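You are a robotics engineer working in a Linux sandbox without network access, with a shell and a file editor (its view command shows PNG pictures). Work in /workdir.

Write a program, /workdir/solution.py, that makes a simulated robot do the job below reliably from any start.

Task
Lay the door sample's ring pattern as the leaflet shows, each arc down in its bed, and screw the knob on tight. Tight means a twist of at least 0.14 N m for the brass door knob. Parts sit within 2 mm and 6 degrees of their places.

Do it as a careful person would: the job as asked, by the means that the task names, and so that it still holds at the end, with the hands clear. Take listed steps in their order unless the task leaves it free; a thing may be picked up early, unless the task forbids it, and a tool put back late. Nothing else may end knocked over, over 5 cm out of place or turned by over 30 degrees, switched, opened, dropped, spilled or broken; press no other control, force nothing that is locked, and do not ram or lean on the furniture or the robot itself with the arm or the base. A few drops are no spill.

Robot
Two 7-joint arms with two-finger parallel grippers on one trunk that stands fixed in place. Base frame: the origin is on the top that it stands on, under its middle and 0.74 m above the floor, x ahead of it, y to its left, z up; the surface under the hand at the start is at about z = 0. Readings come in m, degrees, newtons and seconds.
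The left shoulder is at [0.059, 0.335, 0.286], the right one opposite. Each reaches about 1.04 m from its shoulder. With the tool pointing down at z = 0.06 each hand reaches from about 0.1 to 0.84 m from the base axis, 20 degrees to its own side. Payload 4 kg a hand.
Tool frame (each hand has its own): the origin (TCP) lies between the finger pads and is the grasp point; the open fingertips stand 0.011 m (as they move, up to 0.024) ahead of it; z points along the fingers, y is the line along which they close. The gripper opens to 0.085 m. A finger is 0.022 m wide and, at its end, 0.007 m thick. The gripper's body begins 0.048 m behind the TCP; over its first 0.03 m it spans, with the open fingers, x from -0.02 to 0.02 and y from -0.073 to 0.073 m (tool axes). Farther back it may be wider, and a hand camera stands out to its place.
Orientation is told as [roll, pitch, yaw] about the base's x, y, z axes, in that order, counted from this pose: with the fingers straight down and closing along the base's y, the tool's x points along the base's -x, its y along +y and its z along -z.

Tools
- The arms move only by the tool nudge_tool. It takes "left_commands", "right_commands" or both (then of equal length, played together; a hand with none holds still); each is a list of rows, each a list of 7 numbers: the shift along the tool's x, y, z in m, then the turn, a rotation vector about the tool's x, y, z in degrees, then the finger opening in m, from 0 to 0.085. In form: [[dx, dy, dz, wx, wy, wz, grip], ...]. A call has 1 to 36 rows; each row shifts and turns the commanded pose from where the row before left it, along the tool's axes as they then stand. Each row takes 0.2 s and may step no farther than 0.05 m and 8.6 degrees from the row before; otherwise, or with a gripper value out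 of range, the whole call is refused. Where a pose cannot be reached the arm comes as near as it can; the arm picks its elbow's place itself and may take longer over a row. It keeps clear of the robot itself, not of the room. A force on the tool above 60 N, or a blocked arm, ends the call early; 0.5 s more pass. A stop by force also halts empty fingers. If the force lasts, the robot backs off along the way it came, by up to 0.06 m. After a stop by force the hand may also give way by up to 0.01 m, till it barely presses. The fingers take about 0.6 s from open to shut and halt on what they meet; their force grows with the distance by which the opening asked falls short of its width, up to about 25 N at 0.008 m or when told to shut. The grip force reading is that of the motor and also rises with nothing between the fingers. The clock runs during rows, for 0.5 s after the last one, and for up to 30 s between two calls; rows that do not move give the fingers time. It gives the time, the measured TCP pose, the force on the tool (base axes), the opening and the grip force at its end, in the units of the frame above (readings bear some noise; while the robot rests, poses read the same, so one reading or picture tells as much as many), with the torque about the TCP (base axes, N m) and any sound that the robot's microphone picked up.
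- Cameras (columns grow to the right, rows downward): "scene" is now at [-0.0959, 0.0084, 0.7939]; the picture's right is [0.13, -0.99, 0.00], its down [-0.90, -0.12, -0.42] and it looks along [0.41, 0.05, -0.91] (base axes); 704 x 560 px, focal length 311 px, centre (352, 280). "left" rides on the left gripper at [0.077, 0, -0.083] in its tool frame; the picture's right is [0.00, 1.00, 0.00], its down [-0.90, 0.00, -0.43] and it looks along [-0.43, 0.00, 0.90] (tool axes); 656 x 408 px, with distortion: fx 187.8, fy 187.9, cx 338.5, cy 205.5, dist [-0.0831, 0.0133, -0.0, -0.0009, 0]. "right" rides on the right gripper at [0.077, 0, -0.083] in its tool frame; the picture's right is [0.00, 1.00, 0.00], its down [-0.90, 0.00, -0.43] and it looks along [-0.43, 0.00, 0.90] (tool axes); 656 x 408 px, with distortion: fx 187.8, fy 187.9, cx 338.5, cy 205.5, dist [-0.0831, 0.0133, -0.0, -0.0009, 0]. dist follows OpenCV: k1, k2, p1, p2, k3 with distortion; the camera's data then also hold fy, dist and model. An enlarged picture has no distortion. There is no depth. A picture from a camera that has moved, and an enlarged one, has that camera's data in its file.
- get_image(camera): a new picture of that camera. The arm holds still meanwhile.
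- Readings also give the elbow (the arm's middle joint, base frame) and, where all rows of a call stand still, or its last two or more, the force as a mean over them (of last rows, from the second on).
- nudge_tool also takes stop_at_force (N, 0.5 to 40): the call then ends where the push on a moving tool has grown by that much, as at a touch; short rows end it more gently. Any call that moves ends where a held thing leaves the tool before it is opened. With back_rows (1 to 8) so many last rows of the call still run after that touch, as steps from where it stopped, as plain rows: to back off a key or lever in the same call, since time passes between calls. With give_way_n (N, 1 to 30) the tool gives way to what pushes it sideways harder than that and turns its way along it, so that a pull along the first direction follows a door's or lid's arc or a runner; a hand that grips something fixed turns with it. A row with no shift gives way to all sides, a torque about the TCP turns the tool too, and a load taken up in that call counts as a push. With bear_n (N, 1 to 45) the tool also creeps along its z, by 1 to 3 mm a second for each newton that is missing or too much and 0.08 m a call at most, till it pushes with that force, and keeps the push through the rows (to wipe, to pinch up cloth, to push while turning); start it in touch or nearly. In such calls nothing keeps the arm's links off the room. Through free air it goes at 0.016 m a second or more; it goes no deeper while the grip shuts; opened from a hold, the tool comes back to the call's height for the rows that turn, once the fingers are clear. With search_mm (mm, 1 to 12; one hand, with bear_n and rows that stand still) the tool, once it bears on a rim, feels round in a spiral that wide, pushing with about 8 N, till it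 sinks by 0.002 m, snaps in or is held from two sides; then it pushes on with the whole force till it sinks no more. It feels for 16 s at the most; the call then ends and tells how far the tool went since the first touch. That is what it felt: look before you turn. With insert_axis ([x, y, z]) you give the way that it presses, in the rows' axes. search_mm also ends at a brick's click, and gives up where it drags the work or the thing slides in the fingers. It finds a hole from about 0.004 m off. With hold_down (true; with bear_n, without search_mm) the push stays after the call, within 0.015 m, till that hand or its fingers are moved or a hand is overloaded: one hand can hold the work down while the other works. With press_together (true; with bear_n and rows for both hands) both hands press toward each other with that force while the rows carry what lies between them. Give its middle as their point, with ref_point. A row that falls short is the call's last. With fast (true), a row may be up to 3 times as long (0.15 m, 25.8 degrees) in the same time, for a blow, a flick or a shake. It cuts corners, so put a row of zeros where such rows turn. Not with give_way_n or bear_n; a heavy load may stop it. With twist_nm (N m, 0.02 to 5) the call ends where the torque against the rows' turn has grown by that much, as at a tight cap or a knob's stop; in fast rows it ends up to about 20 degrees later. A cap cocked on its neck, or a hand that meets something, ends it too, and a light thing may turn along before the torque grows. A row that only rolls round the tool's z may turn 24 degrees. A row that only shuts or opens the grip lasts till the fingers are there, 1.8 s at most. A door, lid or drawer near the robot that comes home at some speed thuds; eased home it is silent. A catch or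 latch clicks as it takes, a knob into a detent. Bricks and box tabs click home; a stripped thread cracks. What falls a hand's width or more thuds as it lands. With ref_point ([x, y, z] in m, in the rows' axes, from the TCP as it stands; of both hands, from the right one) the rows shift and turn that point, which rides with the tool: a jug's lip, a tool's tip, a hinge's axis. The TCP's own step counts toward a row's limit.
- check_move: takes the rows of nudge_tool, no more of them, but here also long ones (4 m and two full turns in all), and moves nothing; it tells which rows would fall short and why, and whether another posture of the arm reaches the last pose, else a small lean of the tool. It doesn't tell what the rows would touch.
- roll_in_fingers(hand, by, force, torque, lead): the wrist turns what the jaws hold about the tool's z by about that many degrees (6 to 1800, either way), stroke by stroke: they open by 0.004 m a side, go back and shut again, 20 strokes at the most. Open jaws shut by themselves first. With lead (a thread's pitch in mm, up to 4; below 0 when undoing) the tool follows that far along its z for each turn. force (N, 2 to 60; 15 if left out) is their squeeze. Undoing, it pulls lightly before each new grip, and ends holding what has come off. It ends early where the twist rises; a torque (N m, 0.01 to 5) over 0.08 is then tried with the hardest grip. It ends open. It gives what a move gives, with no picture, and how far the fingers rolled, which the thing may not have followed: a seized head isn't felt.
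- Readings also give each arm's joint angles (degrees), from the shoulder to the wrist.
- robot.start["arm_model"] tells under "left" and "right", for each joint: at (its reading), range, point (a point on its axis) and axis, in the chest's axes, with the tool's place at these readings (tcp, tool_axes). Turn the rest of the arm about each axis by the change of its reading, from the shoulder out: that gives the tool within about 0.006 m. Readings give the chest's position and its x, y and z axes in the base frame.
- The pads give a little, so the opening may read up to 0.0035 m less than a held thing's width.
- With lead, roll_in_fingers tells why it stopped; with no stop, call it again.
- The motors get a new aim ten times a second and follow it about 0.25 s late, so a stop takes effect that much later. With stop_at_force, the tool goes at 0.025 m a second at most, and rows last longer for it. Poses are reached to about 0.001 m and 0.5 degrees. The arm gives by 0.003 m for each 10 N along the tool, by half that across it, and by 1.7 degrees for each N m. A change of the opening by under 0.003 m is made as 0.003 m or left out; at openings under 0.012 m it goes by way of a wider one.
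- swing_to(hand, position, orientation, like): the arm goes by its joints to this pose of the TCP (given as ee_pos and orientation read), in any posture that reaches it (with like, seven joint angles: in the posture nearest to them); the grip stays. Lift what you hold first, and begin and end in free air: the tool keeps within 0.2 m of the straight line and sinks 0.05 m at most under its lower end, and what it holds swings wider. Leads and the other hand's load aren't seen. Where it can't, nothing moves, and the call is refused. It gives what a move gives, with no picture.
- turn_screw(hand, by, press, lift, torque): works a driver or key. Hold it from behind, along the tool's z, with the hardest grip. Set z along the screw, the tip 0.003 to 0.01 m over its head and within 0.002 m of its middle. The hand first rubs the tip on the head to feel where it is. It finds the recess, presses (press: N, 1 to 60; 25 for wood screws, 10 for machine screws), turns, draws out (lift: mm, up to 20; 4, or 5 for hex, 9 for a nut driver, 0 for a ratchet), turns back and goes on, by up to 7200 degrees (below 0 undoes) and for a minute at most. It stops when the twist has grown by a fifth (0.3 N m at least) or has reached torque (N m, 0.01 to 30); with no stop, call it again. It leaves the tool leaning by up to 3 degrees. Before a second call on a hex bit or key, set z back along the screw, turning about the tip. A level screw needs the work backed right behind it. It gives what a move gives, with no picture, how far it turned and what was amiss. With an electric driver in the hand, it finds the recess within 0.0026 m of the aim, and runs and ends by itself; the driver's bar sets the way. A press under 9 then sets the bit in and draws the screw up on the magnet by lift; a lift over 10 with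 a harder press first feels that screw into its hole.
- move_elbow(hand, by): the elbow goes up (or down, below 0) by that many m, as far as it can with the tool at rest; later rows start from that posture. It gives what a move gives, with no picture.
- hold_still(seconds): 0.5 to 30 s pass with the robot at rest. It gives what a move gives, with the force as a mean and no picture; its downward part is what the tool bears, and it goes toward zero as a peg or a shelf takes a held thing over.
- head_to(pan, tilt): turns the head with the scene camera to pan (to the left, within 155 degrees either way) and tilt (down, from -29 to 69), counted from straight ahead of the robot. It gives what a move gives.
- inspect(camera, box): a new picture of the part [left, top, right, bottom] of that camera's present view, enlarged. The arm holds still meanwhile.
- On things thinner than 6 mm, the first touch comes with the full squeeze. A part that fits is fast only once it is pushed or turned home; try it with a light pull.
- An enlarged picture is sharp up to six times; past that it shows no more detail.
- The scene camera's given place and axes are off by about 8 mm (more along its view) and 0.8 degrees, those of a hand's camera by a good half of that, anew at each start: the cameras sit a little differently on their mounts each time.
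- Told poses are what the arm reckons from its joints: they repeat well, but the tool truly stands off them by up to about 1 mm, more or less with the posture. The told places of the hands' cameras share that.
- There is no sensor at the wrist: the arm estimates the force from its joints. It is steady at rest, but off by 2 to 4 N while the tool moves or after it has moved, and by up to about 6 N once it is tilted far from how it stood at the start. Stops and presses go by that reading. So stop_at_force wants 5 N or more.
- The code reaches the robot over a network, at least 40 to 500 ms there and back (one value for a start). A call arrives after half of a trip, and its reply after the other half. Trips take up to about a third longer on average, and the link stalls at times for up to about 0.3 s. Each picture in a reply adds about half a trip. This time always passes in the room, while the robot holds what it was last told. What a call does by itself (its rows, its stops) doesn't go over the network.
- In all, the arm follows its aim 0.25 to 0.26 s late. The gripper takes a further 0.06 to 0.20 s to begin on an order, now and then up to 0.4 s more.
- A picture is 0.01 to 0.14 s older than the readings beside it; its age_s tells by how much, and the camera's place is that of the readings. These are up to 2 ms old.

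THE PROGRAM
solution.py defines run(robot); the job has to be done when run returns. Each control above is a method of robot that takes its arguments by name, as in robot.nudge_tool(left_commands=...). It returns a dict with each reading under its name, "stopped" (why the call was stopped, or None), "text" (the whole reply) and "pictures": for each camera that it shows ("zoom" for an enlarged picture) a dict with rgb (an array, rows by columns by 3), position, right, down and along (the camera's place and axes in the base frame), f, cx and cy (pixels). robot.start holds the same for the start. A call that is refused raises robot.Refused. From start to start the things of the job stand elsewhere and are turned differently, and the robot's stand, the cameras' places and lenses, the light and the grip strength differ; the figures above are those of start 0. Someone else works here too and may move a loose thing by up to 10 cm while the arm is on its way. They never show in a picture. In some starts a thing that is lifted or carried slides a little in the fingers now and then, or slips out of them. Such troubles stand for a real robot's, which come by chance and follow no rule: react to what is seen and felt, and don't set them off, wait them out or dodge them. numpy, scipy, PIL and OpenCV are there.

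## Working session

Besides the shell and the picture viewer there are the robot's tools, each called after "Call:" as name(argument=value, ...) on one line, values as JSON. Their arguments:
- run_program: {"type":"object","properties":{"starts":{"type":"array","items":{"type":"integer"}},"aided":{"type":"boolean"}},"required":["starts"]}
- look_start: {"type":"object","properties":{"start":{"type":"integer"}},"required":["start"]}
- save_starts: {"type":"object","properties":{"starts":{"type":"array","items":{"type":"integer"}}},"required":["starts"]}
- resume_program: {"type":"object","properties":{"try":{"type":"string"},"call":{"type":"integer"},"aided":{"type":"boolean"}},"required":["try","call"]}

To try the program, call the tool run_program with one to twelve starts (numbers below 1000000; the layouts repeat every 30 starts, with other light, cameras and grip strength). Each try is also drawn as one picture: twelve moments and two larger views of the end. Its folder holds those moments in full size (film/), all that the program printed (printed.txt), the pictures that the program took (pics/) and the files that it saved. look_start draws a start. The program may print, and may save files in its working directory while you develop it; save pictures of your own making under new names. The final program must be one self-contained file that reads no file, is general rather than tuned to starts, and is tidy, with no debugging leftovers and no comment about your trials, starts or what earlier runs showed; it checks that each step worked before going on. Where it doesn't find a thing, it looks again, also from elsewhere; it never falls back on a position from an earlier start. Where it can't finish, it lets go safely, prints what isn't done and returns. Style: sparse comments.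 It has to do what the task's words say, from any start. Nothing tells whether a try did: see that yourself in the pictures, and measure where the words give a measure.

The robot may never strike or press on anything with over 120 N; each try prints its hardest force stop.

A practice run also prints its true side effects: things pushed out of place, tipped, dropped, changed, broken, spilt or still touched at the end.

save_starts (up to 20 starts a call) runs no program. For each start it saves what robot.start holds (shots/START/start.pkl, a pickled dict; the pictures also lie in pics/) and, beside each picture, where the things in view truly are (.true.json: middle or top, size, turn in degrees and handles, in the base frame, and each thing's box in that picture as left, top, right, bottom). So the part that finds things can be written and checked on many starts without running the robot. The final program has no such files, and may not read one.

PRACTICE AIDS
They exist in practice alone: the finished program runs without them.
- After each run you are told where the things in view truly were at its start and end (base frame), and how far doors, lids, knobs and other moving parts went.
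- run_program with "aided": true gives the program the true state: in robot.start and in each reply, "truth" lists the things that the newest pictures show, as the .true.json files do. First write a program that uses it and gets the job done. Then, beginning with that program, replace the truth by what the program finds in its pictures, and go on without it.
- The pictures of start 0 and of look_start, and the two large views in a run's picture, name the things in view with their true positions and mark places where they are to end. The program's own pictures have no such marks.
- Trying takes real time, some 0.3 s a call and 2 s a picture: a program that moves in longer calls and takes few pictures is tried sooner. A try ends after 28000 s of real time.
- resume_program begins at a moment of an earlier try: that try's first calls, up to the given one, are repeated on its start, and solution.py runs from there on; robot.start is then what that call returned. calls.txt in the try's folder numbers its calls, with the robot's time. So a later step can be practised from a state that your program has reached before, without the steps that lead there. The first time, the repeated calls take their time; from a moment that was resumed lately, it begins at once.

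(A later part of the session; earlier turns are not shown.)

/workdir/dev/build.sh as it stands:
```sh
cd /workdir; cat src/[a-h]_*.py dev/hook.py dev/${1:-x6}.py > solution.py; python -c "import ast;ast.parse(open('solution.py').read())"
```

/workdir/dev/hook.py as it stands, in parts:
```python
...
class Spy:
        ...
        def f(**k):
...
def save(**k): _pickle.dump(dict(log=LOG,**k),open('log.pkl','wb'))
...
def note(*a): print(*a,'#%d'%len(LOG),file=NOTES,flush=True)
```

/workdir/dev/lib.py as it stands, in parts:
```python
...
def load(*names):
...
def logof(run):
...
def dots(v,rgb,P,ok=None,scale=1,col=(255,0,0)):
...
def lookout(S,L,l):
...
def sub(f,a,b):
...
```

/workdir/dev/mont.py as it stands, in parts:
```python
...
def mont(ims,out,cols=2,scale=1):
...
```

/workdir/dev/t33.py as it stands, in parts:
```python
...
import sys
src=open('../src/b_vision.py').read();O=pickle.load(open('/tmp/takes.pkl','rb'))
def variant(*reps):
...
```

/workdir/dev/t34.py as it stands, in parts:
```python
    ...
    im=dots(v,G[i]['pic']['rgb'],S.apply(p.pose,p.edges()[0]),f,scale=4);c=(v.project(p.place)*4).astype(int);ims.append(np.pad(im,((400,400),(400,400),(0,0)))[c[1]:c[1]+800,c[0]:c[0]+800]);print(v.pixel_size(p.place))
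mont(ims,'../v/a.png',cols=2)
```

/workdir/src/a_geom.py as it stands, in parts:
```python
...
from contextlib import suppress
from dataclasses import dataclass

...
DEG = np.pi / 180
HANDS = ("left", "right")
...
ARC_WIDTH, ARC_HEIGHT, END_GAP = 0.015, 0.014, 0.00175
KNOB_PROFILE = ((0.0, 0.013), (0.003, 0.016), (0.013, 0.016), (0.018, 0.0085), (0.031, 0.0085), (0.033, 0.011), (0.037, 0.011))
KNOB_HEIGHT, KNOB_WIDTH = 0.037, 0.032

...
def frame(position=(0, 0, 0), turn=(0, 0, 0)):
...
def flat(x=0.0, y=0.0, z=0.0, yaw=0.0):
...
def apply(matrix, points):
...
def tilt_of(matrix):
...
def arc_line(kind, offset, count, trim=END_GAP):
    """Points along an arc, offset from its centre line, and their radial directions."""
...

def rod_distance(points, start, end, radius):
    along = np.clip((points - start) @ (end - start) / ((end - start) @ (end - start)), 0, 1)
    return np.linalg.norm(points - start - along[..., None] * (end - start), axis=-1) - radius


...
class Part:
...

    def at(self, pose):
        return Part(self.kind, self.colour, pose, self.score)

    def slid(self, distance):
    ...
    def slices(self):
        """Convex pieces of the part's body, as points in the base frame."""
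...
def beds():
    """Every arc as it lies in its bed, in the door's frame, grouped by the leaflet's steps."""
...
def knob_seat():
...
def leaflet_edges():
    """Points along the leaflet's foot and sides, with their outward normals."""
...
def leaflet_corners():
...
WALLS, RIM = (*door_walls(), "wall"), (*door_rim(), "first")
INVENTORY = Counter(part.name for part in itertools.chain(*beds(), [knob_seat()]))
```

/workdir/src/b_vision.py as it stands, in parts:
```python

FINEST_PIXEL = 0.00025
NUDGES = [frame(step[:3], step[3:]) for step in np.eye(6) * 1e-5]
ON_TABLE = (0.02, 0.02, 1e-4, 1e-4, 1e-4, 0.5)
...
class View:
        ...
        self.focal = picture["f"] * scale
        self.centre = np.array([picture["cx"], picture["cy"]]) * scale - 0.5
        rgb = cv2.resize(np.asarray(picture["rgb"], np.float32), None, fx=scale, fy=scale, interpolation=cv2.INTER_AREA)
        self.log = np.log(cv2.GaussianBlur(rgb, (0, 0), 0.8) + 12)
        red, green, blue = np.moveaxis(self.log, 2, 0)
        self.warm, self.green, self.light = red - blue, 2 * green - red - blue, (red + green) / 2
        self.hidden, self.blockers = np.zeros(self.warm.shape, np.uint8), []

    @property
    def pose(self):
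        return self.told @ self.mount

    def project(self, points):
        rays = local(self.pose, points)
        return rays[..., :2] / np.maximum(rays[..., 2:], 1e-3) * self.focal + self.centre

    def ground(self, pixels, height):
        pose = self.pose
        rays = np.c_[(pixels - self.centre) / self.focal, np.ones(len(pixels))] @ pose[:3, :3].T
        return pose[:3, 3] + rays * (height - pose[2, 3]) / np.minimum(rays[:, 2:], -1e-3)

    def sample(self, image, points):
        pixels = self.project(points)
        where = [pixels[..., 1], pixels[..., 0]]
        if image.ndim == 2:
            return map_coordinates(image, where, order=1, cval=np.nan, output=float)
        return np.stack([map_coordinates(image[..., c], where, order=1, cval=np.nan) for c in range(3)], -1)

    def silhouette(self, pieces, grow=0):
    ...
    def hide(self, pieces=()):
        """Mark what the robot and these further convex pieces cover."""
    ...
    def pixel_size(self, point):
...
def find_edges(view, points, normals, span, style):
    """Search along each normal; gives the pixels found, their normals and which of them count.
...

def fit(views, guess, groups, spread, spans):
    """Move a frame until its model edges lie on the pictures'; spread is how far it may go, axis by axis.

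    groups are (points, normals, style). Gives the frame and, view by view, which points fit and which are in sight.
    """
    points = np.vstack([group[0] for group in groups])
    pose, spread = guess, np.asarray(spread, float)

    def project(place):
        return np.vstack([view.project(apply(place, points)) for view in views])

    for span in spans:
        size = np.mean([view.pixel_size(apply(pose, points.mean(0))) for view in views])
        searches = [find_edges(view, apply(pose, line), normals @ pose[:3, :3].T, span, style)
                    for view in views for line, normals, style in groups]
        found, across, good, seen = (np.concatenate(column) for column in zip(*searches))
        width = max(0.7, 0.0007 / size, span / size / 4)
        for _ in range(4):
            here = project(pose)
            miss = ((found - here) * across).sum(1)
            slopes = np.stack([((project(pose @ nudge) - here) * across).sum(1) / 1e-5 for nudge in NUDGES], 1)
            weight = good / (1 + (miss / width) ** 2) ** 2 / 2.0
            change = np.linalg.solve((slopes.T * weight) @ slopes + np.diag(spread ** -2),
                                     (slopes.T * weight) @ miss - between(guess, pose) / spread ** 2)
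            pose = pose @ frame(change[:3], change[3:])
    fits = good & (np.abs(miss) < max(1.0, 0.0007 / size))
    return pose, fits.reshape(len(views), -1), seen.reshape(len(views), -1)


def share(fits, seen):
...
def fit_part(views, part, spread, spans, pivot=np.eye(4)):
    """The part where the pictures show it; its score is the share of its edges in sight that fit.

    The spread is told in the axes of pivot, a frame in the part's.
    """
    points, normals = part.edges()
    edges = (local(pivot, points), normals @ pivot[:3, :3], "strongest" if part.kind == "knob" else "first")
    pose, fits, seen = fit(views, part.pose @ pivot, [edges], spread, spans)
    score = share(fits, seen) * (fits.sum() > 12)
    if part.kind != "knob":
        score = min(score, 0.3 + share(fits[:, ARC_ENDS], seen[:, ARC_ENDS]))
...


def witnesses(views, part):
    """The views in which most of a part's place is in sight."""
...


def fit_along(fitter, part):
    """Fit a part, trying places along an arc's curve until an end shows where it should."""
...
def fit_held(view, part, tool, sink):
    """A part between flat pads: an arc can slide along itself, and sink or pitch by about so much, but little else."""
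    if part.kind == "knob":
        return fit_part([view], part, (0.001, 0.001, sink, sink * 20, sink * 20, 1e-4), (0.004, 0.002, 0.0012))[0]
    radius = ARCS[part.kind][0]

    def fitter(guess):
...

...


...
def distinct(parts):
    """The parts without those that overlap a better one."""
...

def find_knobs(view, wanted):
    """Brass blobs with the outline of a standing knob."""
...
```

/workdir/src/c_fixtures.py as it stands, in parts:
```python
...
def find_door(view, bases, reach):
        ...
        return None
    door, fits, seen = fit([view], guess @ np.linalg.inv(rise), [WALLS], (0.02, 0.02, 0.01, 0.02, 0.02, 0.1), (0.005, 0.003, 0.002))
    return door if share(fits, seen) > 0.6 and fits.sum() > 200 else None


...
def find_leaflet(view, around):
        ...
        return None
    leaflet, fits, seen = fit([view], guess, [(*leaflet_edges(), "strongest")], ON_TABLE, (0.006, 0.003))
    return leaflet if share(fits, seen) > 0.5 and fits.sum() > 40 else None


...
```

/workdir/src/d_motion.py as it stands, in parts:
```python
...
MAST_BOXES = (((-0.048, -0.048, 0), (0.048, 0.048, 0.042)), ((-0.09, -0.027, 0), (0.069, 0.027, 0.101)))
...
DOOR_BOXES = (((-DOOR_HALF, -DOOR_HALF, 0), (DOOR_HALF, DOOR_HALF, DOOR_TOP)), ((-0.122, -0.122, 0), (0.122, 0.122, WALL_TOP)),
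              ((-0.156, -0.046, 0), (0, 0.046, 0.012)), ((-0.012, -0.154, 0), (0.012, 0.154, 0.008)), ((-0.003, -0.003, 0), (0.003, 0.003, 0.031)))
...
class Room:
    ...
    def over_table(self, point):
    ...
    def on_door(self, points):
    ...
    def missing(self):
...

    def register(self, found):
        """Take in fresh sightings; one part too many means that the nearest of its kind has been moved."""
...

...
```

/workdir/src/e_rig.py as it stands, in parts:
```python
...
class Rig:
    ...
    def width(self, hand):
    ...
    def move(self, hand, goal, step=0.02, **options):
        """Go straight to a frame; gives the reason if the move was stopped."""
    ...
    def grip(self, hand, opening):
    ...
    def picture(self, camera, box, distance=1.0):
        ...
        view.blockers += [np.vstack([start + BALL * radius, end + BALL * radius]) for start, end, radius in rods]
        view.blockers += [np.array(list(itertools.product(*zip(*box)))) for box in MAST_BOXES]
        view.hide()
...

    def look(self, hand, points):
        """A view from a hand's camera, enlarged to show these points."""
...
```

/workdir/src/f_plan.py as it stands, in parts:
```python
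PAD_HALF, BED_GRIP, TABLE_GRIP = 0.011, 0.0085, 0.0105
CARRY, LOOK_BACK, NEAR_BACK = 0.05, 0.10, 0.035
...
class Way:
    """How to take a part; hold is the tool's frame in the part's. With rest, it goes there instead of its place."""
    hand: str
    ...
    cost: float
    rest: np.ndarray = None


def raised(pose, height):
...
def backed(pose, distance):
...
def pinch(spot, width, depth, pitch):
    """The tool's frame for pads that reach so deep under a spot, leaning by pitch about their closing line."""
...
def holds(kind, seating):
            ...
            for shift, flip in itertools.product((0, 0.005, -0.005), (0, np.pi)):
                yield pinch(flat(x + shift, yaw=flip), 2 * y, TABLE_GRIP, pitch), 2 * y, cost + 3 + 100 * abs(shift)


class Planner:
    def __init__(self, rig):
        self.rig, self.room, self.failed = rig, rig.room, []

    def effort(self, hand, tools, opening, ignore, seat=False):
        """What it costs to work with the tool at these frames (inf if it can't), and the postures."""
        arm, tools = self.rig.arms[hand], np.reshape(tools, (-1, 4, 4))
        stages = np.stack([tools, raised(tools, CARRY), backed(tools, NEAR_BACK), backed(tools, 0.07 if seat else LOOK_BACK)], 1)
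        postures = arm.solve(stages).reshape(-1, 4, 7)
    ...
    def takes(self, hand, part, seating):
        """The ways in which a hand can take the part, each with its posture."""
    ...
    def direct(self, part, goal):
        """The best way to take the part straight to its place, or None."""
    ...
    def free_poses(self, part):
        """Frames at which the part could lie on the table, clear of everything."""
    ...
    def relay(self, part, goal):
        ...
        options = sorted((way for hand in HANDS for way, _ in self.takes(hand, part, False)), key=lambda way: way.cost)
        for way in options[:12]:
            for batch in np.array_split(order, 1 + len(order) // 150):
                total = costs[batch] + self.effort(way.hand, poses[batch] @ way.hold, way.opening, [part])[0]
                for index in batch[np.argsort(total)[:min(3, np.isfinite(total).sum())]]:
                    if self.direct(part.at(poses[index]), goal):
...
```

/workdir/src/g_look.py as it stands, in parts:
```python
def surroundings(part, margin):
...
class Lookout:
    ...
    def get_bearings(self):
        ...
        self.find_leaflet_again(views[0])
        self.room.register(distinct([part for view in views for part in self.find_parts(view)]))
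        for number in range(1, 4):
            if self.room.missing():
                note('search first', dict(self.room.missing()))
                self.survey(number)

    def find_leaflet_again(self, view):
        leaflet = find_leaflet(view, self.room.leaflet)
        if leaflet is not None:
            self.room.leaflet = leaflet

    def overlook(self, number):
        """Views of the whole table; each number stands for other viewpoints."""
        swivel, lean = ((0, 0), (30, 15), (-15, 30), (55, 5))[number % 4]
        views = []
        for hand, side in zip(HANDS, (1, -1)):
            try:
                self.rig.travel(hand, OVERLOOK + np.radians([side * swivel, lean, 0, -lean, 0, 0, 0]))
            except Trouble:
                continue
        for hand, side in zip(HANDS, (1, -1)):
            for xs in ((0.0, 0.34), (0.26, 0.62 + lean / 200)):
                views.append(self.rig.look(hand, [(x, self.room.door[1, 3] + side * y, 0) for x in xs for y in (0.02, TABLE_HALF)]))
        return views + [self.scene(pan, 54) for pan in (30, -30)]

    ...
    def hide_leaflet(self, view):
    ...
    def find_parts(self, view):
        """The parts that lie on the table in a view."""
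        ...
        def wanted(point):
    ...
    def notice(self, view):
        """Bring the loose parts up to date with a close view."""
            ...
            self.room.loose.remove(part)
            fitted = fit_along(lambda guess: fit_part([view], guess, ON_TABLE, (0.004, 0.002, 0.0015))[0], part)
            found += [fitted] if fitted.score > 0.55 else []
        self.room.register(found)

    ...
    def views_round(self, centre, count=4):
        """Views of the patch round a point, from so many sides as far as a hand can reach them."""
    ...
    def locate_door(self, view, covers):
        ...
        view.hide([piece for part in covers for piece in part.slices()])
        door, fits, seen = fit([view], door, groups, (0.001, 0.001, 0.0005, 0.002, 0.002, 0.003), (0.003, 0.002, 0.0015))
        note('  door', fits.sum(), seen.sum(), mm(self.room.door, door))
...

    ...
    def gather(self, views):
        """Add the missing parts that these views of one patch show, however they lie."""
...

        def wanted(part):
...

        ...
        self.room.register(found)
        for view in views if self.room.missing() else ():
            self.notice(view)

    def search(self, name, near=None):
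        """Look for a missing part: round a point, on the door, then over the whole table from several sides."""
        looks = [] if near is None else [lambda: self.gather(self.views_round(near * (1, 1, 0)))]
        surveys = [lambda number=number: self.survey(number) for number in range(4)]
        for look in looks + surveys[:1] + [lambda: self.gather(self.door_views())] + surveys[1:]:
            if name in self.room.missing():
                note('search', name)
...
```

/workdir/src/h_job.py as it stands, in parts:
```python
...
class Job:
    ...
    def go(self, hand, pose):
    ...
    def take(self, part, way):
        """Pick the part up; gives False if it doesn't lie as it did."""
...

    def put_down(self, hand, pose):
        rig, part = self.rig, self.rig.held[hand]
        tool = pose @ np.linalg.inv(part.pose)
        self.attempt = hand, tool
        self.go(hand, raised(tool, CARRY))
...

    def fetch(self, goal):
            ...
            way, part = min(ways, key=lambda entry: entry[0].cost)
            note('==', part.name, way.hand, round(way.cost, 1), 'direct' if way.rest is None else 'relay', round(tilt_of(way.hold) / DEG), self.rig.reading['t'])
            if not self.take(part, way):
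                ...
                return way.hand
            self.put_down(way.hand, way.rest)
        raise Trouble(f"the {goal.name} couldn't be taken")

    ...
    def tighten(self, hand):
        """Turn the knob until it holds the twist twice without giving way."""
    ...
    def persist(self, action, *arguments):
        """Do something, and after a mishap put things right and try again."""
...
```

View /workdir/v/a.png

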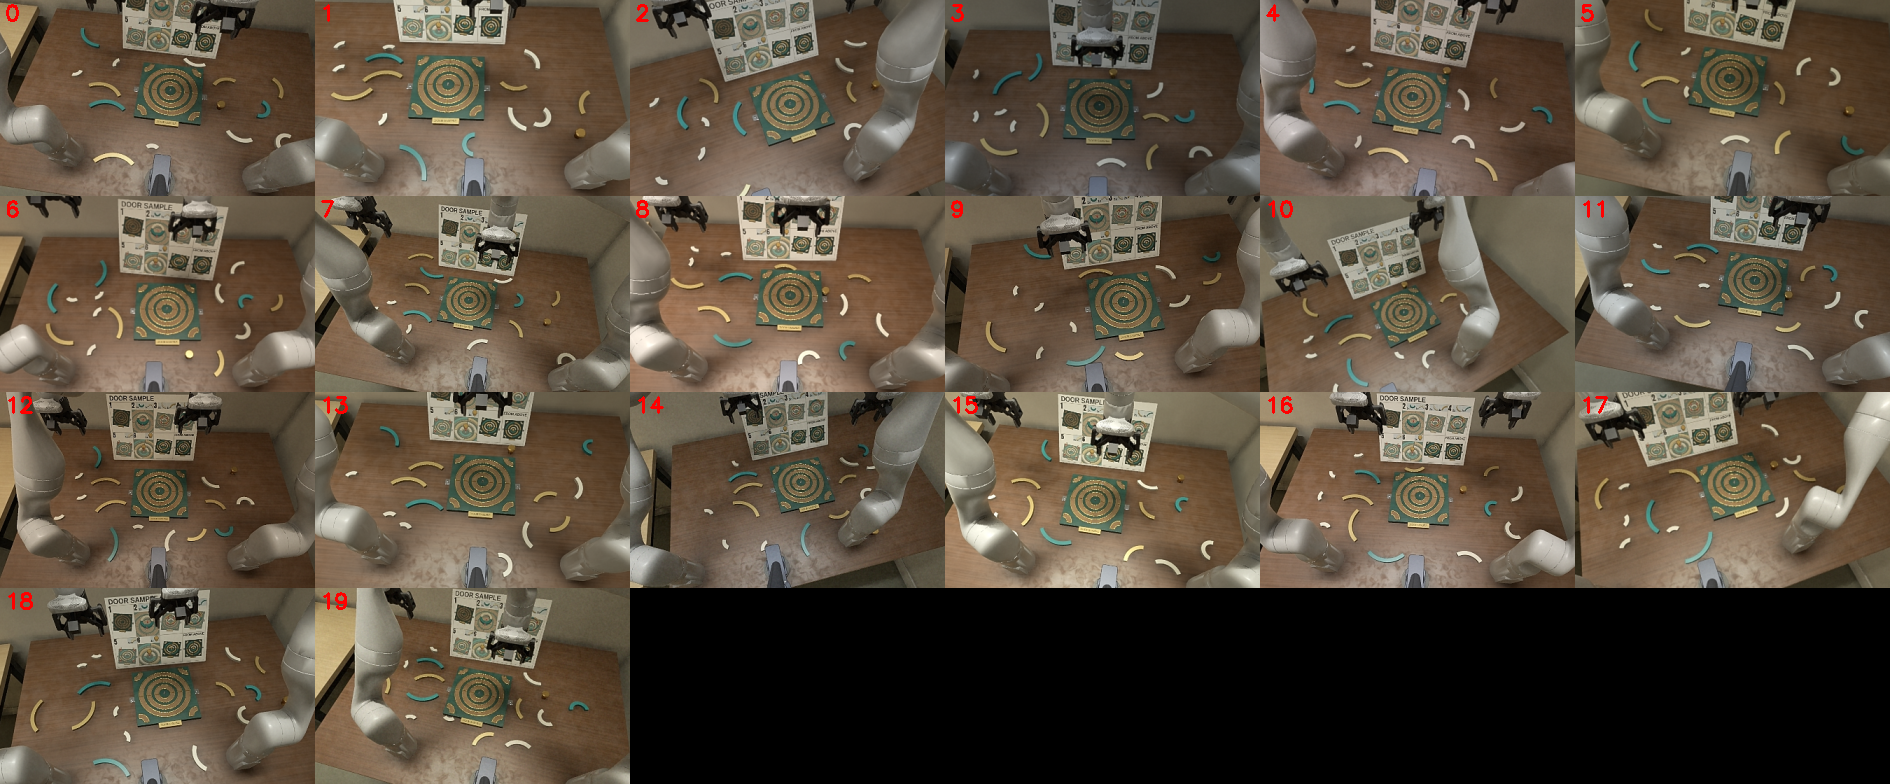

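```bash
cd /workdir/dev && cp -r ../src ../src_bak3 && cat > e7.py <<'EOF'
from lib import *
A='a_geom.py';B='b_vision.py';C='c_fixtures.py';F='f_plan.py';G='g_look.py';H='h_job.py'
sub(A,'''    def at(self, pose):
        return Part(self.kind, self.colour, pose, self.score)
''','''    @property
    def toppled(self):
        return tilt_of(self.pose) > 60 * DEG

    def at(self, pose):
        return Part(self.kind, self.colour, pose, self.score)

    def tipped(self, degrees):
        """The part resting on the table at the origin, tipped about its y axis."""
        turn = frame(turn=(0, degrees * DEG, 0))
        points = self.at(turn).points()
        return self.at(frame(-np.r_[points.mean(0)[:2], points[:, 2].min()]) @ turn)
''')
sub(A,'''INVENTORY = Counter(part.name for part in itertools.chain(*beds(), [knob_seat()]))''',
'''PARTS = list(itertools.chain(*beds(), [knob_seat()]))
INVENTORY = Counter(part.name for part in PARTS)''')
sub(B,'''def fit(views, guess, groups, spread, spans):
    """Move a frame until its model edges lie on the pictures'; spread is how far it may go, axis by axis.

    groups are (points, normals, style). Gives the frame and, view by view, which points fit and which are in sight.
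    """
    points = np.vstack([group[0] for group in groups])
    pose, spread = guess, np.asarray(spread, float)

    def project(place):
        return np.vstack([view.project(apply(place, points)) for view in views])

    for span in spans:
        size = np.mean([view.pixel_size(apply(pose, points.mean(0))) for view in views])
        searches = [find_edges(view, apply(pose, line), normals @ pose[:3, :3].T, span, style)
                    for view in views for line, normals, style in groups]
''','''def fit(views, guess, models, spread, spans):
    """Move a frame until its model edges lie on the pictures'; spread is how far it may go, axis by axis.

    Each view has a model, a list of (points, normals, style).
    Gives the frame and, view by view, which points fit and which are in sight.
    """
    clouds = [np.vstack([group[0] for group in model]) for model in models]
    pose, spread = guess, np.asarray(spread, float)

    def project(place):
        return np.vstack([view.project(apply(place, cloud)) for view, cloud in zip(views, clouds)])

    for span in spans:
        size = np.mean([view.pixel_size(apply(pose, cloud.mean(0))) for view, cloud in zip(views, clouds)])
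        searches = [find_edges(view, apply(pose, line), normals @ pose[:3, :3].T, span, style)
                    for view, model in zip(views, models) for line, normals, style in model]
''')
sub(B,'fit(views, part.pose @ pivot, [edges], spread, spans)','fit(views, part.pose @ pivot, [[edges]] * len(views), spread, spans)')
sub(C,'[WALLS], (0.02','[[WALLS]], (0.02')
sub(C,'[(*leaflet_edges(), "strongest")]','[[(*leaflet_edges(), "strongest")]]')
sub(G,'fit([view], door, groups,','fit([view], door, [groups],')
sub(B,'''def witnesses(views, part):''','''def outline(view, part, count=72):
    """Points round a part's silhouette, and their outward normals."""
    pieces = part.slices()
    hulls = [piece[cv2.convexHull(np.float32(view.project(piece)), returnPoints=False)[:, 0]] for piece in pieces]
    starts, steps = np.vstack(hulls), np.vstack([np.roll(hull, -1, 0) - hull for hull in hulls])
    marks = np.r_[0, np.linalg.norm(view.project(starts + steps) - view.project(starts), axis=1).cumsum()]
    along, side = np.modf(np.interp(np.linspace(0, marks[-1], 8 * count, endpoint=False), marks, np.arange(len(marks))))
    starts, steps = starts[side.astype(int)], steps[side.astype(int)]
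    points, normals = starts + along[:, None] * steps, np.cross(steps, starts - view.pose[:3, 3])
    normals /= np.linalg.norm(normals, axis=1, keepdims=True)
    inside = view.sample(view.silhouette(pieces), points + 1.5 * view.pixel_size(part.place) * normals) > 0.5
    rim = np.argsort(inside, kind="stable")[np.linspace(0, max(0, (~inside).sum() - 1), count).astype(int)]
    return points[rim], normals[rim]


def fit_outline(views, part, spread, spans):
    """Like fit_part, but by the silhouette; the spread is told in the base's axes."""
    for span in spans:
        middle = part.points().mean(0)
        models = [[(points - middle, normals, "strongest")] for points, normals in (outline(view, part) for view in views)]
        pose, fits, seen = fit(views, frame(middle), models, spread, [span])
        part = Part(part.kind, part.colour, pose @ frame(-middle) @ part.pose, share(fits, seen) * (fits.sum() > 24))
    return part


def witnesses(views, part):''')
s=open('../src/'+B).read();i=s.index('def find_knobs')
open('../src/'+B,'w').write(s[:i]+'''def blobs(view, colour, wanted):
    """Patches of a colour that have about a part's size, each as a mask with its place."""
    if colour == "cream":
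        table = cv2.medianBlur((view.light * 40).astype(np.uint8), 75) / 40
        mask = (view.light > table + 0.3) & (abs(view.green - 0.08) < 0.12) & (abs(view.warm - 0.2) < 0.35)
    else:
        mask = (view.green > 0.15) & (view.warm < 0 if colour == "teal" else view.warm > 0.15)
    mask = cv2.morphologyEx((mask & (view.hidden == 0)).astype(np.uint8), cv2.MORPH_OPEN, np.ones((3, 3)))
    _, labels, stats, middles = cv2.connectedComponentsWithStats(mask)
    for label, place in enumerate(view.ground(middles[1:], BLOB_HEIGHT), 1):
        if 0.0004 < stats[label, 4] * view.pixel_size(place) ** 2 < 0.004 and wanted(place):
            yield labels == label, place


def cover(view, part, blob, place):
    """A part at the origin moved over the table onto a blob; its score is the share of their areas that they have in common."""
    for _ in range(2):
        part = part.at(flat(*place[:2]) @ part.pose)
        ...


def find_knobs(view, wanted):
    pass
''')
s=open('../src/'+B).read();i=s.index('def cover')
open('../src/'+B,'w').write(s[:i]+'''def cover(view, part, blob, place):
    """A part moved from the origin onto a blob; its score is the share of their areas that they have in common."""
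    part = part.at(flat(*place[:2]) @ part.pose)
    shape = np.argwhere(view.silhouette(part.slices()))[:, ::-1]
    if len(shape):
        part.pose[:3, 3] += place - view.ground(shape.mean(0)[None], BLOB_HEIGHT)[0]
    shape = view.silhouette(part.slices()) > 0
    part.score = (shape & blob).sum() / (shape | blob).sum()
    return part


def find_knobs(view, wanted):
    """Brass blobs with the outline of a standing knob."""
    guesses = [cover(view, knob_seat().tipped(0), *blob) for blob in blobs(view, "brass", wanted)]
    knobs = [fit_part([view], guess, ON_TABLE, (0.005, 0.003, 0.0012))[0] for guess in guesses if guess.score > 0.5]
    return [knob for knob in knobs if knob.score > 0.65]


def find_toppled(views, part, wanted):
    """Parts like this one that lie on their side on the table, as several views agree on them."""
    found = []
    sides, turn = ([KNOB_LIE], 360) if part.kind == "knob" else ([90, -90], 180)
    for view, side in itertools.product(views, map(part.tipped, sides)):
        for blob in blobs(view, part.colour, wanted):
            guesses = [cover(view, side.at(flat(yaw=yaw * DEG) @ side.pose), *blob) for yaw in range(0, turn, 12)]
            guess = max(guesses, key=lambda guess: guess.score)
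            found += [fit_outline(views, guess, ON_TABLE, (0.005, 0.003, 0.002, 0.0015))] if guess.score > 0.5 else []
    return distinct([part for part in found if part.score > 0.75 and len(witnesses(views, part)) > 1])
''')
sub(B,'FINEST_PIXEL = 0.00025','FINEST_PIXEL, BLOB_HEIGHT = 0.00025, 0.02')
sub(A,'KNOB_HEIGHT, KNOB_WIDTH = 0.037, 0.032','KNOB_HEIGHT, KNOB_WIDTH, KNOB_LIE = 0.037, 0.032, 78')
EOF
python e7.py && cat > t36.py <<'EOF'
from lib import *
import sys
S=load();L=logof(sys.argv[1]);ids=list(map(int,sys.argv[3:]));G=L['log']
lk=lookout(S,L,G[ids[0]]);vs=[view(S,G[i]) for i in ids]
for v in vs: lk.hide_leaflet(v)
part=[p for p in S.PARTS if p.name==sys.argv[2]][0]
t=time.time();f=S.find_toppled(vs,part,lambda p:lk.room.over_table(p) and not lk.room.on_door(p));print(time.time()-t)
ims=[]
for p in f: print(p.name,round(p.score,2),p.points().mean(0).round(4),p.pose[:3,0].round(2),round(S.tilt_of(p.pose)/S.DEG))
print([(t['centre'],t['yaw'],t['tilt']) for t in G[ids[0]]['truth'] if t['name'].replace('door ','')==part.name and t['tilt']>5])
for i,v in zip(ids,vs):
    im=G[i]['pic']['rgb']
    for p in f: im=dots(v,im,S.outline(v,p)[0],scale=3)
    if f:
        u=(v.project(f[0].points().mean(0))*im.shape[1]/v.hidden.shape[1]).astype(int);im=np.pad(im,((220,220),(220,220),(0,0)))[u[1]:u[1]+440,u[0]:u[0]+440]
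    ims.append(im)
mont(ims,'../v/a.png',cols=4)
EOF
python t36.py 019_start9 "cream corner arc" 119 120 121 122
```

```text
0.5386373996734619
[([0.467, 0.21, 0.01], -18.0, 90)]
```

View /workdir/v/a.png

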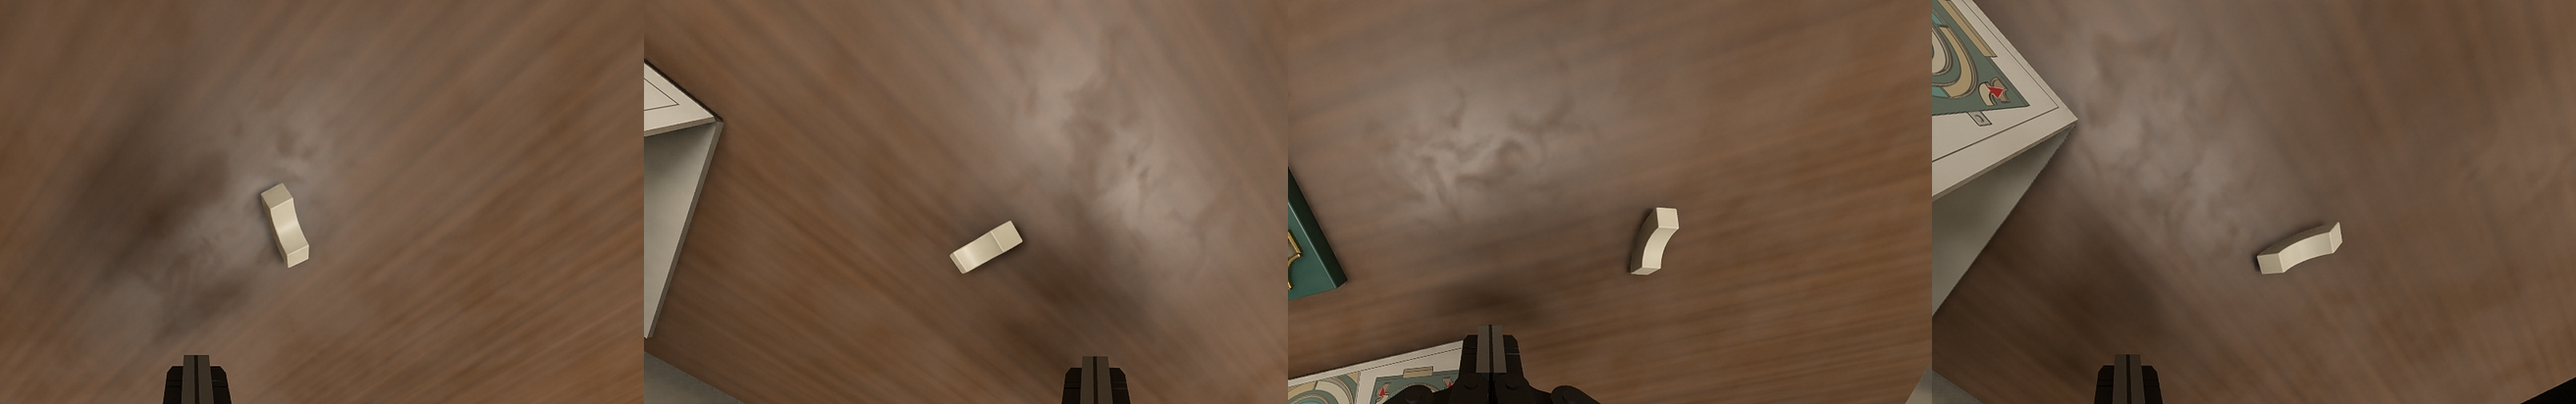

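```bash
cd /workdir/dev && cat > t37.py <<'EOF'
from lib import *
import sys
S=load();L=logof(sys.argv[1]);ids=list(map(int,sys.argv[3:]));G=L['log']
lk=lookout(S,L,G[ids[0]]);vs=[view(S,G[i]) for i in ids]
for v in vs: lk.hide_leaflet(v)
part=[p for p in S.PARTS if p.name==sys.argv[2]][0]
c0,f0=S.cover,S.fit_outline;R=[]
def fo(views,g,*a):
    p=f0(views,g,*a);R.append(p);print('iou',round(g.score,2),g.points().mean(0).round(4),round(np.degrees(np.arctan2(g.pose[1,1],g.pose[0,1]))),'->',round(p.score,2),p.points().mean(0).round(4),round(np.degrees(np.arctan2(p.pose[1,1],p.pose[0,1]))),p.pose[2,:3].round(2));return p
S.fit_outline=fo
f=S.find_toppled(vs,part,lambda p:lk.room.over_table(p) and not lk.room.on_door(p))
ims=[];f=sorted(R,key=lambda p:-p.score)[:1]
for i,v in zip(ids,vs):
    im=G[i]['pic']['rgb']
    for p in f:
        P,N=S.outline(v,p);im=dots(v,im,P,scale=4);im=dots(v,im,P+.002*N,col=(0,0,255))
    if f:
        u=(v.project(f[0].points().mean(0))*im.shape[1]/v.hidden.shape[1]).astype(int);im=np.pad(im,((220,220),(220,220),(0,0)))[u[1]:u[1]+440,u[0]:u[0]+440]
    ims.append(im)
mont(ims,'../v/a.png',cols=4)
EOF
python t37.py 019_start9 "cream corner arc" 119 120 121 122
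```

```text
iou 0.62 [0.461  0.2098 0.0101] 162 -> 0.6 [0.4655 0.2099 0.0099] 161 [-1.  0. -0.]
iou 0.61 [0.4612 0.21   0.0102] 162 -> 0.5 [0.4647 0.2103 0.0101] 162 [ 1. -0.  0.]
iou 0.89 [0.4661 0.2099 0.0101] 162 -> 0.65 [0.4665 0.2097 0.01  ] 162 [-1.  0. -0.]
iou 0.87 [0.4657 0.2101 0.0102] 162 -> 0.55 [0.4668 0.2096 0.0102] 162 [1. 0. 0.]
iou 0.58 [0.4665 0.2129 0.0101] 162 -> 0.65 [0.4665 0.2097 0.0101] 162 [-1.  0.  0.]
iou 0.57 [0.466  0.2121 0.0102] 162 -> 0.55 [0.4668 0.2096 0.0102] 162 [1. 0. 0.]
iou 0.69 [0.4662 0.2118 0.0101] 162 -> 0.66 [0.4665 0.2096 0.01  ] 162 [-1.  0. -0.]
iou 0.69 [0.4665 0.2111 0.0102] 162 -> 0.58 [0.4668 0.2097 0.0103] 162 [1. 0. 0.]
```

View /workdir/v/a.png

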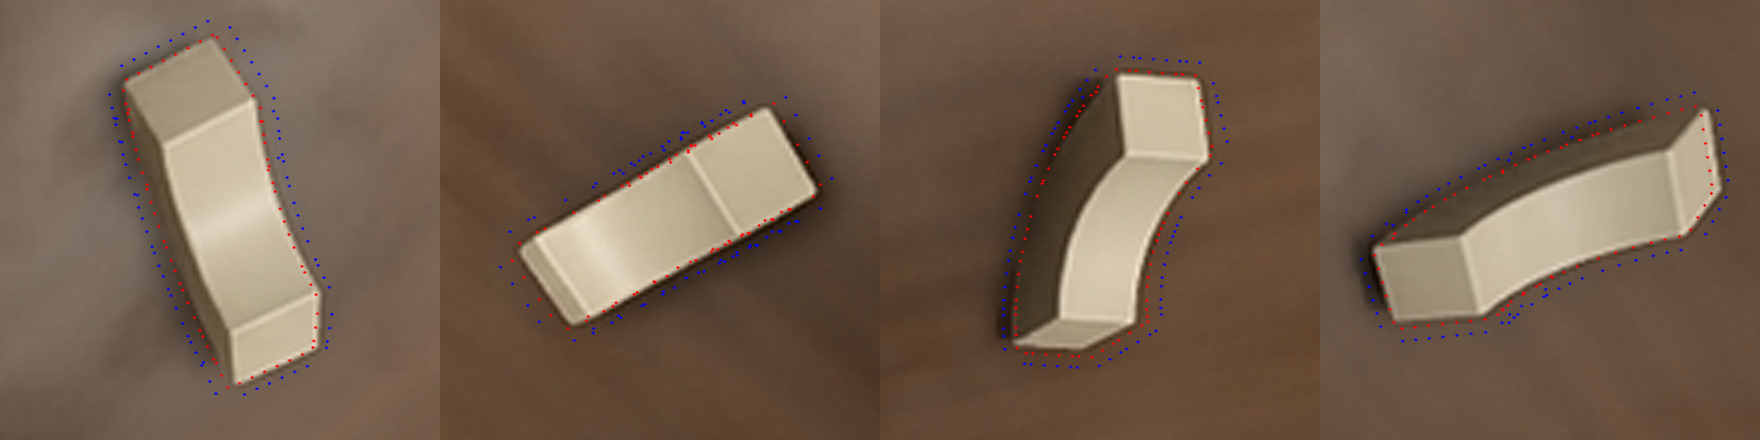

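```bash
cd /workdir/dev && cat > e8.py <<'EOF'
from lib import *
A='a_geom.py';B='b_vision.py';C='c_fixtures.py';F='f_plan.py';G='g_look.py';H='h_job.py';D='d_motion.py'
sub(B,'''            found += [fit_outline(views, guess, ON_TABLE, (0.005, 0.003, 0.002, 0.0015))] if guess.score > 0.5 else []
    return distinct([part for part in found if part.score > 0.75 and len(witnesses(views, part)) > 1])
''','''            if guess.score < 0.45:
                continue
            fitted = fit_outline(views, guess, ON_TABLE, (0.005, 0.003, 0.002))
            scores = [fit_outline([witness], fitted, ON_TABLE, (0.0015,)).score for witness in witnesses(views, fitted)]
            if len(scores) > 1 and np.mean(scores) > 0.7:
                found.append(Part(part.kind, part.colour, fitted.pose, np.mean(scores)))
    return distinct(found)
''')
sub(B,'''    """A part between flat pads: an arc can slide along itself, and sink or pitch by about so much, but little else."""
''','''    """A part between flat pads: an arc can slide along itself, and sink or pitch by about so much, but little else."""
    if part.toppled:
        return part
''')
sub(F,'''    rest: np.ndarray = None
''','''    rest: np.ndarray = None
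    lean: float = 0
''')
sub(F,'''With rest, it goes there instead of its place."""''','''

    With rest, the part is laid there instead of its place; with lean, it is let go tipped by so many degrees and falls flat.
    """''')
sub(F,'''frame in the part's. \n''','''frame in the part's.\n''')
sub(F,'''                yield pinch(flat(x + shift, yaw=flip), 2 * y, TABLE_GRIP, pitch), 2 * y, cost + 3 + 100 * abs(shift)
''','''                yield pinch(flat(x + shift, yaw=flip), 2 * y, TABLE_GRIP, pitch), 2 * y, cost + 3 + 100 * abs(shift)
        if not seating and not pitch:
            for (point, side), flip in itertools.product(zip(arc_line(kind, 0, 3, 0.005)[0], (-90, 90, -90)), (90, -90)):
                spot = frame(point - (0, 0, ARC_HEIGHT / 2), (0, side * DEG, 0)) @ flat(yaw=flip * DEG)
                yield pinch(spot, ARC_HEIGHT, 0.002, 0), ARC_HEIGHT, 8


def leaning(part, degrees):
    """The step from a part's frame, as it lies flat, to where it stands tipped."""
    return np.linalg.inv(part.tipped(0).pose) @ part.tipped(degrees).pose
''')
sub(F,'''        for way in options[:12]:
            for batch in np.array_split(order, 1 + len(order) // 150):
                total = costs[batch] + self.effort(way.hand, poses[batch] @ way.hold, way.opening, [part])[0]
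''','''        for way, lean in itertools.chain(itertools.product(options[:12], [0]), itertools.product(options[:8] if part.toppled else [], (45, -45))):
            hold = leaning(part, lean) @ way.hold
            for batch in np.array_split(order, 1 + len(order) // 150) if hold[2, 2] < 2 else ():
                total = costs[batch] + self.effort(way.hand, poses[batch] @ hold, way.opening, [part])[0]
''')
EOF
python e8.py; python t36.py 019_start9 "cream corner arc" 119 120 121 122; sed -n '/def relay/,$p' ../src/f_plan.py
```

```text
0.6782608032226562
cream corner arc 0.74 [0.4665 0.2096 0.01  ] [-0.  0. -1.] 90
[([0.467, 0.21, 0.01], -18.0, 90)]
    def relay(self, part, goal):
        """A way to lay the part on a free spot from which a hand can take it to its place, or None."""
        plain = [hold for hold, _, cost in holds(part.kind, True) if cost < 0.01]
        plain = plain[::max(1, len(plain) // 2)]
        poses, gaps = self.free_poses(part)
        costs = np.full(len(poses), np.inf)
        for hand in HANDS:
            reach = np.linalg.norm(poses[:, :2, 3] - self.rig.arms[hand].shoulder[:2], axis=1)
            costs = np.minimum(costs, np.where(abs(reach - 0.47) < 0.18, self.seats(hand, part, goal, plain)[0].min() + 5 * abs(reach - 0.47), np.inf))
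        costs += 3 * np.linalg.norm(poses[:, :3, 3] - part.place, axis=1) + 50 * np.maximum(0, 0.055 - gaps)
        order = np.argsort(costs)[:np.isfinite(costs).sum()]
        options = sorted((way for hand in HANDS for way, _ in self.takes(hand, part, False)), key=lambda way: way.cost)
        for way, lean in itertools.chain(itertools.product(options[:12], [0]), itertools.product(options[:8] if part.toppled else [], (45, -45))):
            hold = leaning(part, lean) @ way.hold
            for batch in np.array_split(order, 1 + len(order) // 150) if hold[2, 2] < 2 else ():
                total = costs[batch] + self.effort(way.hand, poses[batch] @ hold, way.opening, [part])[0]
                for index in batch[np.argsort(total)[:min(3, np.isfinite(total).sum())]]:
                    if self.direct(part.at(poses[index]), goal):
                        way.rest = poses[index]
                        return way
        return None
```

```bash
cd /workdir/dev && cat > e9.py <<'EOF'
from lib import *
A='a_geom.py';B='b_vision.py';C='c_fixtures.py';F='f_plan.py';G='g_look.py';H='h_job.py';D='d_motion.py';E='e_rig.py'
sub(B,'np.mean(scores) > 0.7:','np.mean(scores) > 0.6:')
sub(A,'from dataclasses import dataclass','from dataclasses import dataclass, replace')
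s=open('../src/'+F).read();i=s.index('        options = sorted((way for hand in HANDS for way, _ in self.takes(hand, part, False))')
open('../src/'+F,'w').write(s[:i]+'''        stances = {lean: part.tipped(lean).pose for lean in ((0, 45, -45) if part.toppled and part.kind != "knob" else (0,))}
        options = [replace(way, lean=lean) for hand in HANDS for way, _ in self.takes(hand, part, False)
                   for lean, stance in stances.items() if (stance @ way.hold)[2, 2] < -0.55]
        for way in sorted(options, key=lambda way: way.cost + abs(way.lean) / 15)[:12]:
            hold = leaning(part, way.lean) @ way.hold
            for batch in np.array_split(order, 1 + len(order) // 150):
                total = costs[batch] + self.effort(way.hand, poses[batch] @ hold, way.opening, [part])[0]
                for index in batch[np.argsort(total)[:min(3, np.isfinite(total).sum())]]:
                    if self.direct(part.at(poses[index]), goal):
                        return replace(way, rest=poses[index])
        return None
''')
sub(H,'''    def put_down(self, hand, pose):
        rig, part = self.rig, self.rig.held[hand]
        tool = pose @ np.linalg.inv(part.pose)
''','''    def put_down(self, hand, pose, lean=0):
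        rig, part = self.rig, self.rig.held[hand]
        tool = pose @ leaning(part, lean) @ np.linalg.inv(part.pose)
''')
sub(H,'self.put_down(way.hand, way.rest)','self.put_down(way.hand, way.rest, way.lean)')
sub(H,"round(tilt_of(way.hold) / DEG), self.rig","round(tilt_of(way.hold) / DEG), way.lean, self.rig")
sub(A,'''def rod_distance(''','''def box_corners(low, high):
    return np.array(list(itertools.product(*zip(low, high))))


def rod_distance(''')
sub(E,'[np.array(list(itertools.product(*zip(*box)))) for box in MAST_BOXES]','[box_corners(*box) for box in MAST_BOXES]')
sub(D,'''    def register(self, found):''','''    def absent(self):
        """One part of each name that is missing."""
        return list({part.name: part for part in PARTS if part.name in self.missing()}.values())

    def register(self, found):''')
sub(G,'''        self.room.register(distinct([part for view in views for part in self.find_parts(view)]))

    def hide_leaflet(self, view):
        view.hide([apply(self.room.leaflet @ flat(0.004), leaflet_corners())])
''','''        self.room.register(distinct([part for view in views for part in self.find_parts(view)]))
        visited = []
        for place in self.clues(views):
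            if self.room.missing() and len(visited) < 3 and all(np.linalg.norm(place - spot) > 0.08 for spot in visited):
                note('clue', place.round(3))
                visited.append(place)
                self.gather(self.views_round(place))

    def hide_leaflet(self, view, pieces=()):
        view.hide([apply(self.room.leaflet @ flat(0.004), leaflet_corners()), *pieces])

    def hide_known(self, view):
        room = self.room
        self.hide_leaflet(view, [apply(room.door, box_corners(*box)) for box in DOOR_BOXES]
                          + [piece for part in room.loose + room.laid for piece in part.slices()])

    def clues(self, views):
        """Places where a missing part's colour shows and nothing known lies; those that most views agree on come first."""
        places = []
        for view in views:
            self.hide_known(view)
            places += [place for part in self.room.absent() for _, place in blobs(view, part.colour, self.room.over_table)]
        return sorted(places, key=lambda place: -(np.linalg.norm(places - place, axis=1) < 0.02).sum())
''')
sub(G,'''            fitted = fit_along(lambda guess: fit_part([view], guess, ON_TABLE, (0.004, 0.002, 0.0015))[0], part)
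''','''            if part.toppled:
                fitted = fit_outline([view], part, ON_TABLE, (0.004, 0.002, 0.0015))
            else:
                fitted = fit_along(lambda guess: fit_part([view], guess, ON_TABLE, (0.004, 0.002, 0.0015))[0], part)
''')
sub(G,'''        for view in views if self.room.missing() else ():
            self.notice(view)
''','''        for view in views if self.room.missing() else ():
            self.notice(view)
        for view in views:
            self.hide_known(view)
        for part in self.room.absent():
            found = find_toppled(views, part, self.room.over_table)[:1]
            note('toppled', [(p.name, round(p.score, 2), p.points().mean(0).round(4), p.pose[2, :3].round(2)) for p in found])
            self.room.register(found)
''')
EOF
python e9.py; cat > t38.py <<'EOF'
from lib import *
import sys
S=load()
for run in sys.argv[1:]:
    L=logof(run);G=L['log'];ids=[i for i,l in enumerate(G) if 'overlook' in l['tag']]
    blocks=np.split(ids,np.flatnonzero(np.diff(ids)>1)+1)
    for b in blocks[:3]:
        vs=[view(S,G[i],L['mounts']) for i in b]
        lk=lookout(S,L,G[b[0]])
        lk.room.loose=[];lk.room.loose=S.distinct([p for v in vs for p in lk.find_parts(v)])
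        miss=list(lk.room.missing())
        lk.room.absent=lambda:[S.Part('x',c,None) for c in('cream','gold','teal')]
        t=time.time();c=lk.clues(vs);print(run,b[0],miss,len(c),[tuple((p[:2]*100).round().astype(int).tolist()) for p in c][:9],round(time.time()-t,1))
EOF
python t38.py 019_start5 019_start7 019_start8 019_start9 018_start6 015_start3 014_start1
```

```text
019_start5 1 [] 2 [(55, 22), (55, -3)] 0.1
019_start7 1 [] 3 [(22, 73), (56, 21), (56, -5)] 0.1
019_start8 1 [] 3 [(32, 62), (58, 63), (2, 63)] 0.1
019_start9 1 [] 1 [(52, -27)] 0.1
019_start9 123 ['cream corner arc'] 3 [(47, 21), (46, 21), (52, -26)] 0.1
019_start9 134 ['cream corner arc', 'brass knob'] 3 [(47, 21), (47, 21), (46, 21)] 0.1
018_start6 1 [] 2 [(30, 58), (49, 5)] 0.1
018_start6 19 [] 3 [(32, 57), (28, 58), (49, 5)] 0.1
018_start6 30 [] 0 [] 0.1
015_start3 1 ['gold middle arc'] 2 [(29, 63), (2, 63)] 0.1
014_start1 1 ['gold middle arc'] 1 [(56, -5)] 0.1
```

```bash
cd /workdir && cat > dev/x8.py <<'EOF'
def topple(job,goal,side,near):
    rig,room,P=job.rig,job.room,job.planner
    for part in [p for p in room.loose if p.name==goal.name]:
        poses,gaps=P.free_poses(part);poses=poses[gaps>.05];poses=poses[np.argsort(np.linalg.norm(poses[:,:3,3]-part.place,axis=1))[:400]]
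        ways=[w for h in HANDS for w,_ in P.takes(h,part,False)]
        ways=sorted(ways,key=lambda w:(part.tipped(side).pose@w.hold)[2,2])[:14]
        for w in ways:
            c=P.effort(w.hand,poses@leaning(part,side)@w.hold,w.width+.005,[part])[0]
            if np.isfinite(c).any():
                pose=poses[c.argmin()];note('TOPPLE',part.name,side,w.hand,pose[:3,3].round(3))
                if not job.take(part,w): return
                tool=pose@leaning(part,side)@np.linalg.inv(rig.held[w.hand].pose)
                job.go(w.hand,raised(tool,CARRY));rig.move(w.hand,raised(tool,.015));rig.move(w.hand,tool,stop_at_force=8)
                rig.held[w.hand]=None;rig.grip(w.hand,min(.085,rig.width(w.hand)+.005));rig.move(w.hand,backed(rig.aim[w.hand],.1))
                rig.look(w.hand,surroundings(part.at(pose),.05));tell(job,part)
                job.lookout.search(part.name,pose[:3,3] if near else None);return
    note('CANT TOPPLE',goal.name)
def tell(job,part): note('TRUE',[(t['centre'],t['yaw'],t['tilt']) for t in job.rig.robot.zoom['truth'] if t['name'].replace('door ','')==part.name])
def run(robot):
    import traceback
    job=Job(Spy(robot));rig=job.rig
    try:
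        job.persist(job.lookout.get_bearings);B=[[b.at(job.room.door@b.pose) for b in s] for s in beds()]
        for goal,side,near in ((B[0][0],-90,1),(B[1][0],90,0),(B[2][0],-90,1),(B[3][0],90,0),(B[3][1],-90,1)):
            try:
                job.persist(topple,job,goal,side,near);job.persist(job.lay,goal);tell(job,goal)
            except Trouble as t: note('GAVE UP',t)
        goal=knob_seat().at(job.room.door@knob_seat().pose)
        job.persist(topple,job,goal,KNOB_LIE,0)
        job.tighten(job.persist(job.set_knob,goal))
    except Exception: print(traceback.format_exc()[-700:])
    save(door=job.room.door,mounts=job.rig.mounts,leaflet=job.room.leaflet)
EOF
sh dev/build.sh x8
```

```text
(no output)
```

Call:
run_program(starts=[10], aided=true)

```text
start 10: the program ran to its end; ended at 952 s after 288 calls; force stops 0; side effects: none; picture: runs/020_start10/film.png
truly, at the start (base frame, m): cream inner arc middle [0.116, -0.19, 0.007], turned -52.0 degrees; teal inner arc middle [0.402, -0.528, 0.007], turned 0.0 degrees; cream middle arc middle [0.227, -0.471, 0.007], turned 6.0 degrees; gold middle arc middle [0.343, -0.44, 0.007], turned -90.0 degrees; cream middle arc middle [0.526, -0.593, 0.007], turned -20.0 degrees; teal outer arc middle [0.195, 0.1, 0.007], turned 14.0 degrees; gold outer arc middle [0.345, 0.052, 0.007], turned -107.0 degrees; teal outer arc middle [0.465, 0.099, 0.007], turned -80.0 degrees; gold outer arc middle [0.61, 0.208, 0.007], turned 15.0 degrees; cream corner arc middle [0.18, -0.09, 0.007], turned 30.0 degrees; cream corner arc middle [0.439, 0.24, 0.007], turned 104.0 degrees; cream corner arc middle [0.355, 0.243, 0.007], turned 67.0 degrees; cream corner arc middle [0.171, 0.185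, 0.007], turned -14.0 degrees; brass door knob middle [0.508, -0.274, 0.019], turned 131.0 degrees; door sample leaflet middle [0.652, -0.219, 0.133], turned -92.0 degrees
truly, at the end (base frame, m): cream inner arc middle [0.116, -0.19, 0.007], turned -52.0 degrees; teal inner arc middle [0.339, -0.2, 0.025], turned 90.0 degrees; cream middle arc middle [0.227, -0.471, 0.007], turned 6.0 degrees; gold middle arc middle [0.401, -0.159, 0.025], turned -45.0 degrees; cream middle arc middle [0.526, -0.593, 0.007], turned -20.0 degrees; teal outer arc middle [0.422, -0.139, 0.025], turned -45.0 degrees; gold outer arc middle [0.345, 0.052, 0.007], turned -107.0 degrees; teal outer arc middle [0.465, 0.099, 0.007], turned -80.0 degrees; gold outer arc middle [0.61, 0.208, 0.007], turned 15.0 degrees; cream corner arc middle [0.198, 0.114, 0.007], turned -91.0 degrees; cream corner arc middle [0.461, -0.098, 0.025], turned 135.0 degrees; cream corner arc middle [0.461, -0.301, 0.025], turned 46.0 degrees; cream corner arc middle [0.167, 0.309, 0.007], turned 40.0 degrees; brass door knob middle [0.36, -0.2, 0.037], turned -169.0 degrees; door sample leaflet middle [0.652, -0.219, 0.133], turned -92.0 degrees
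```

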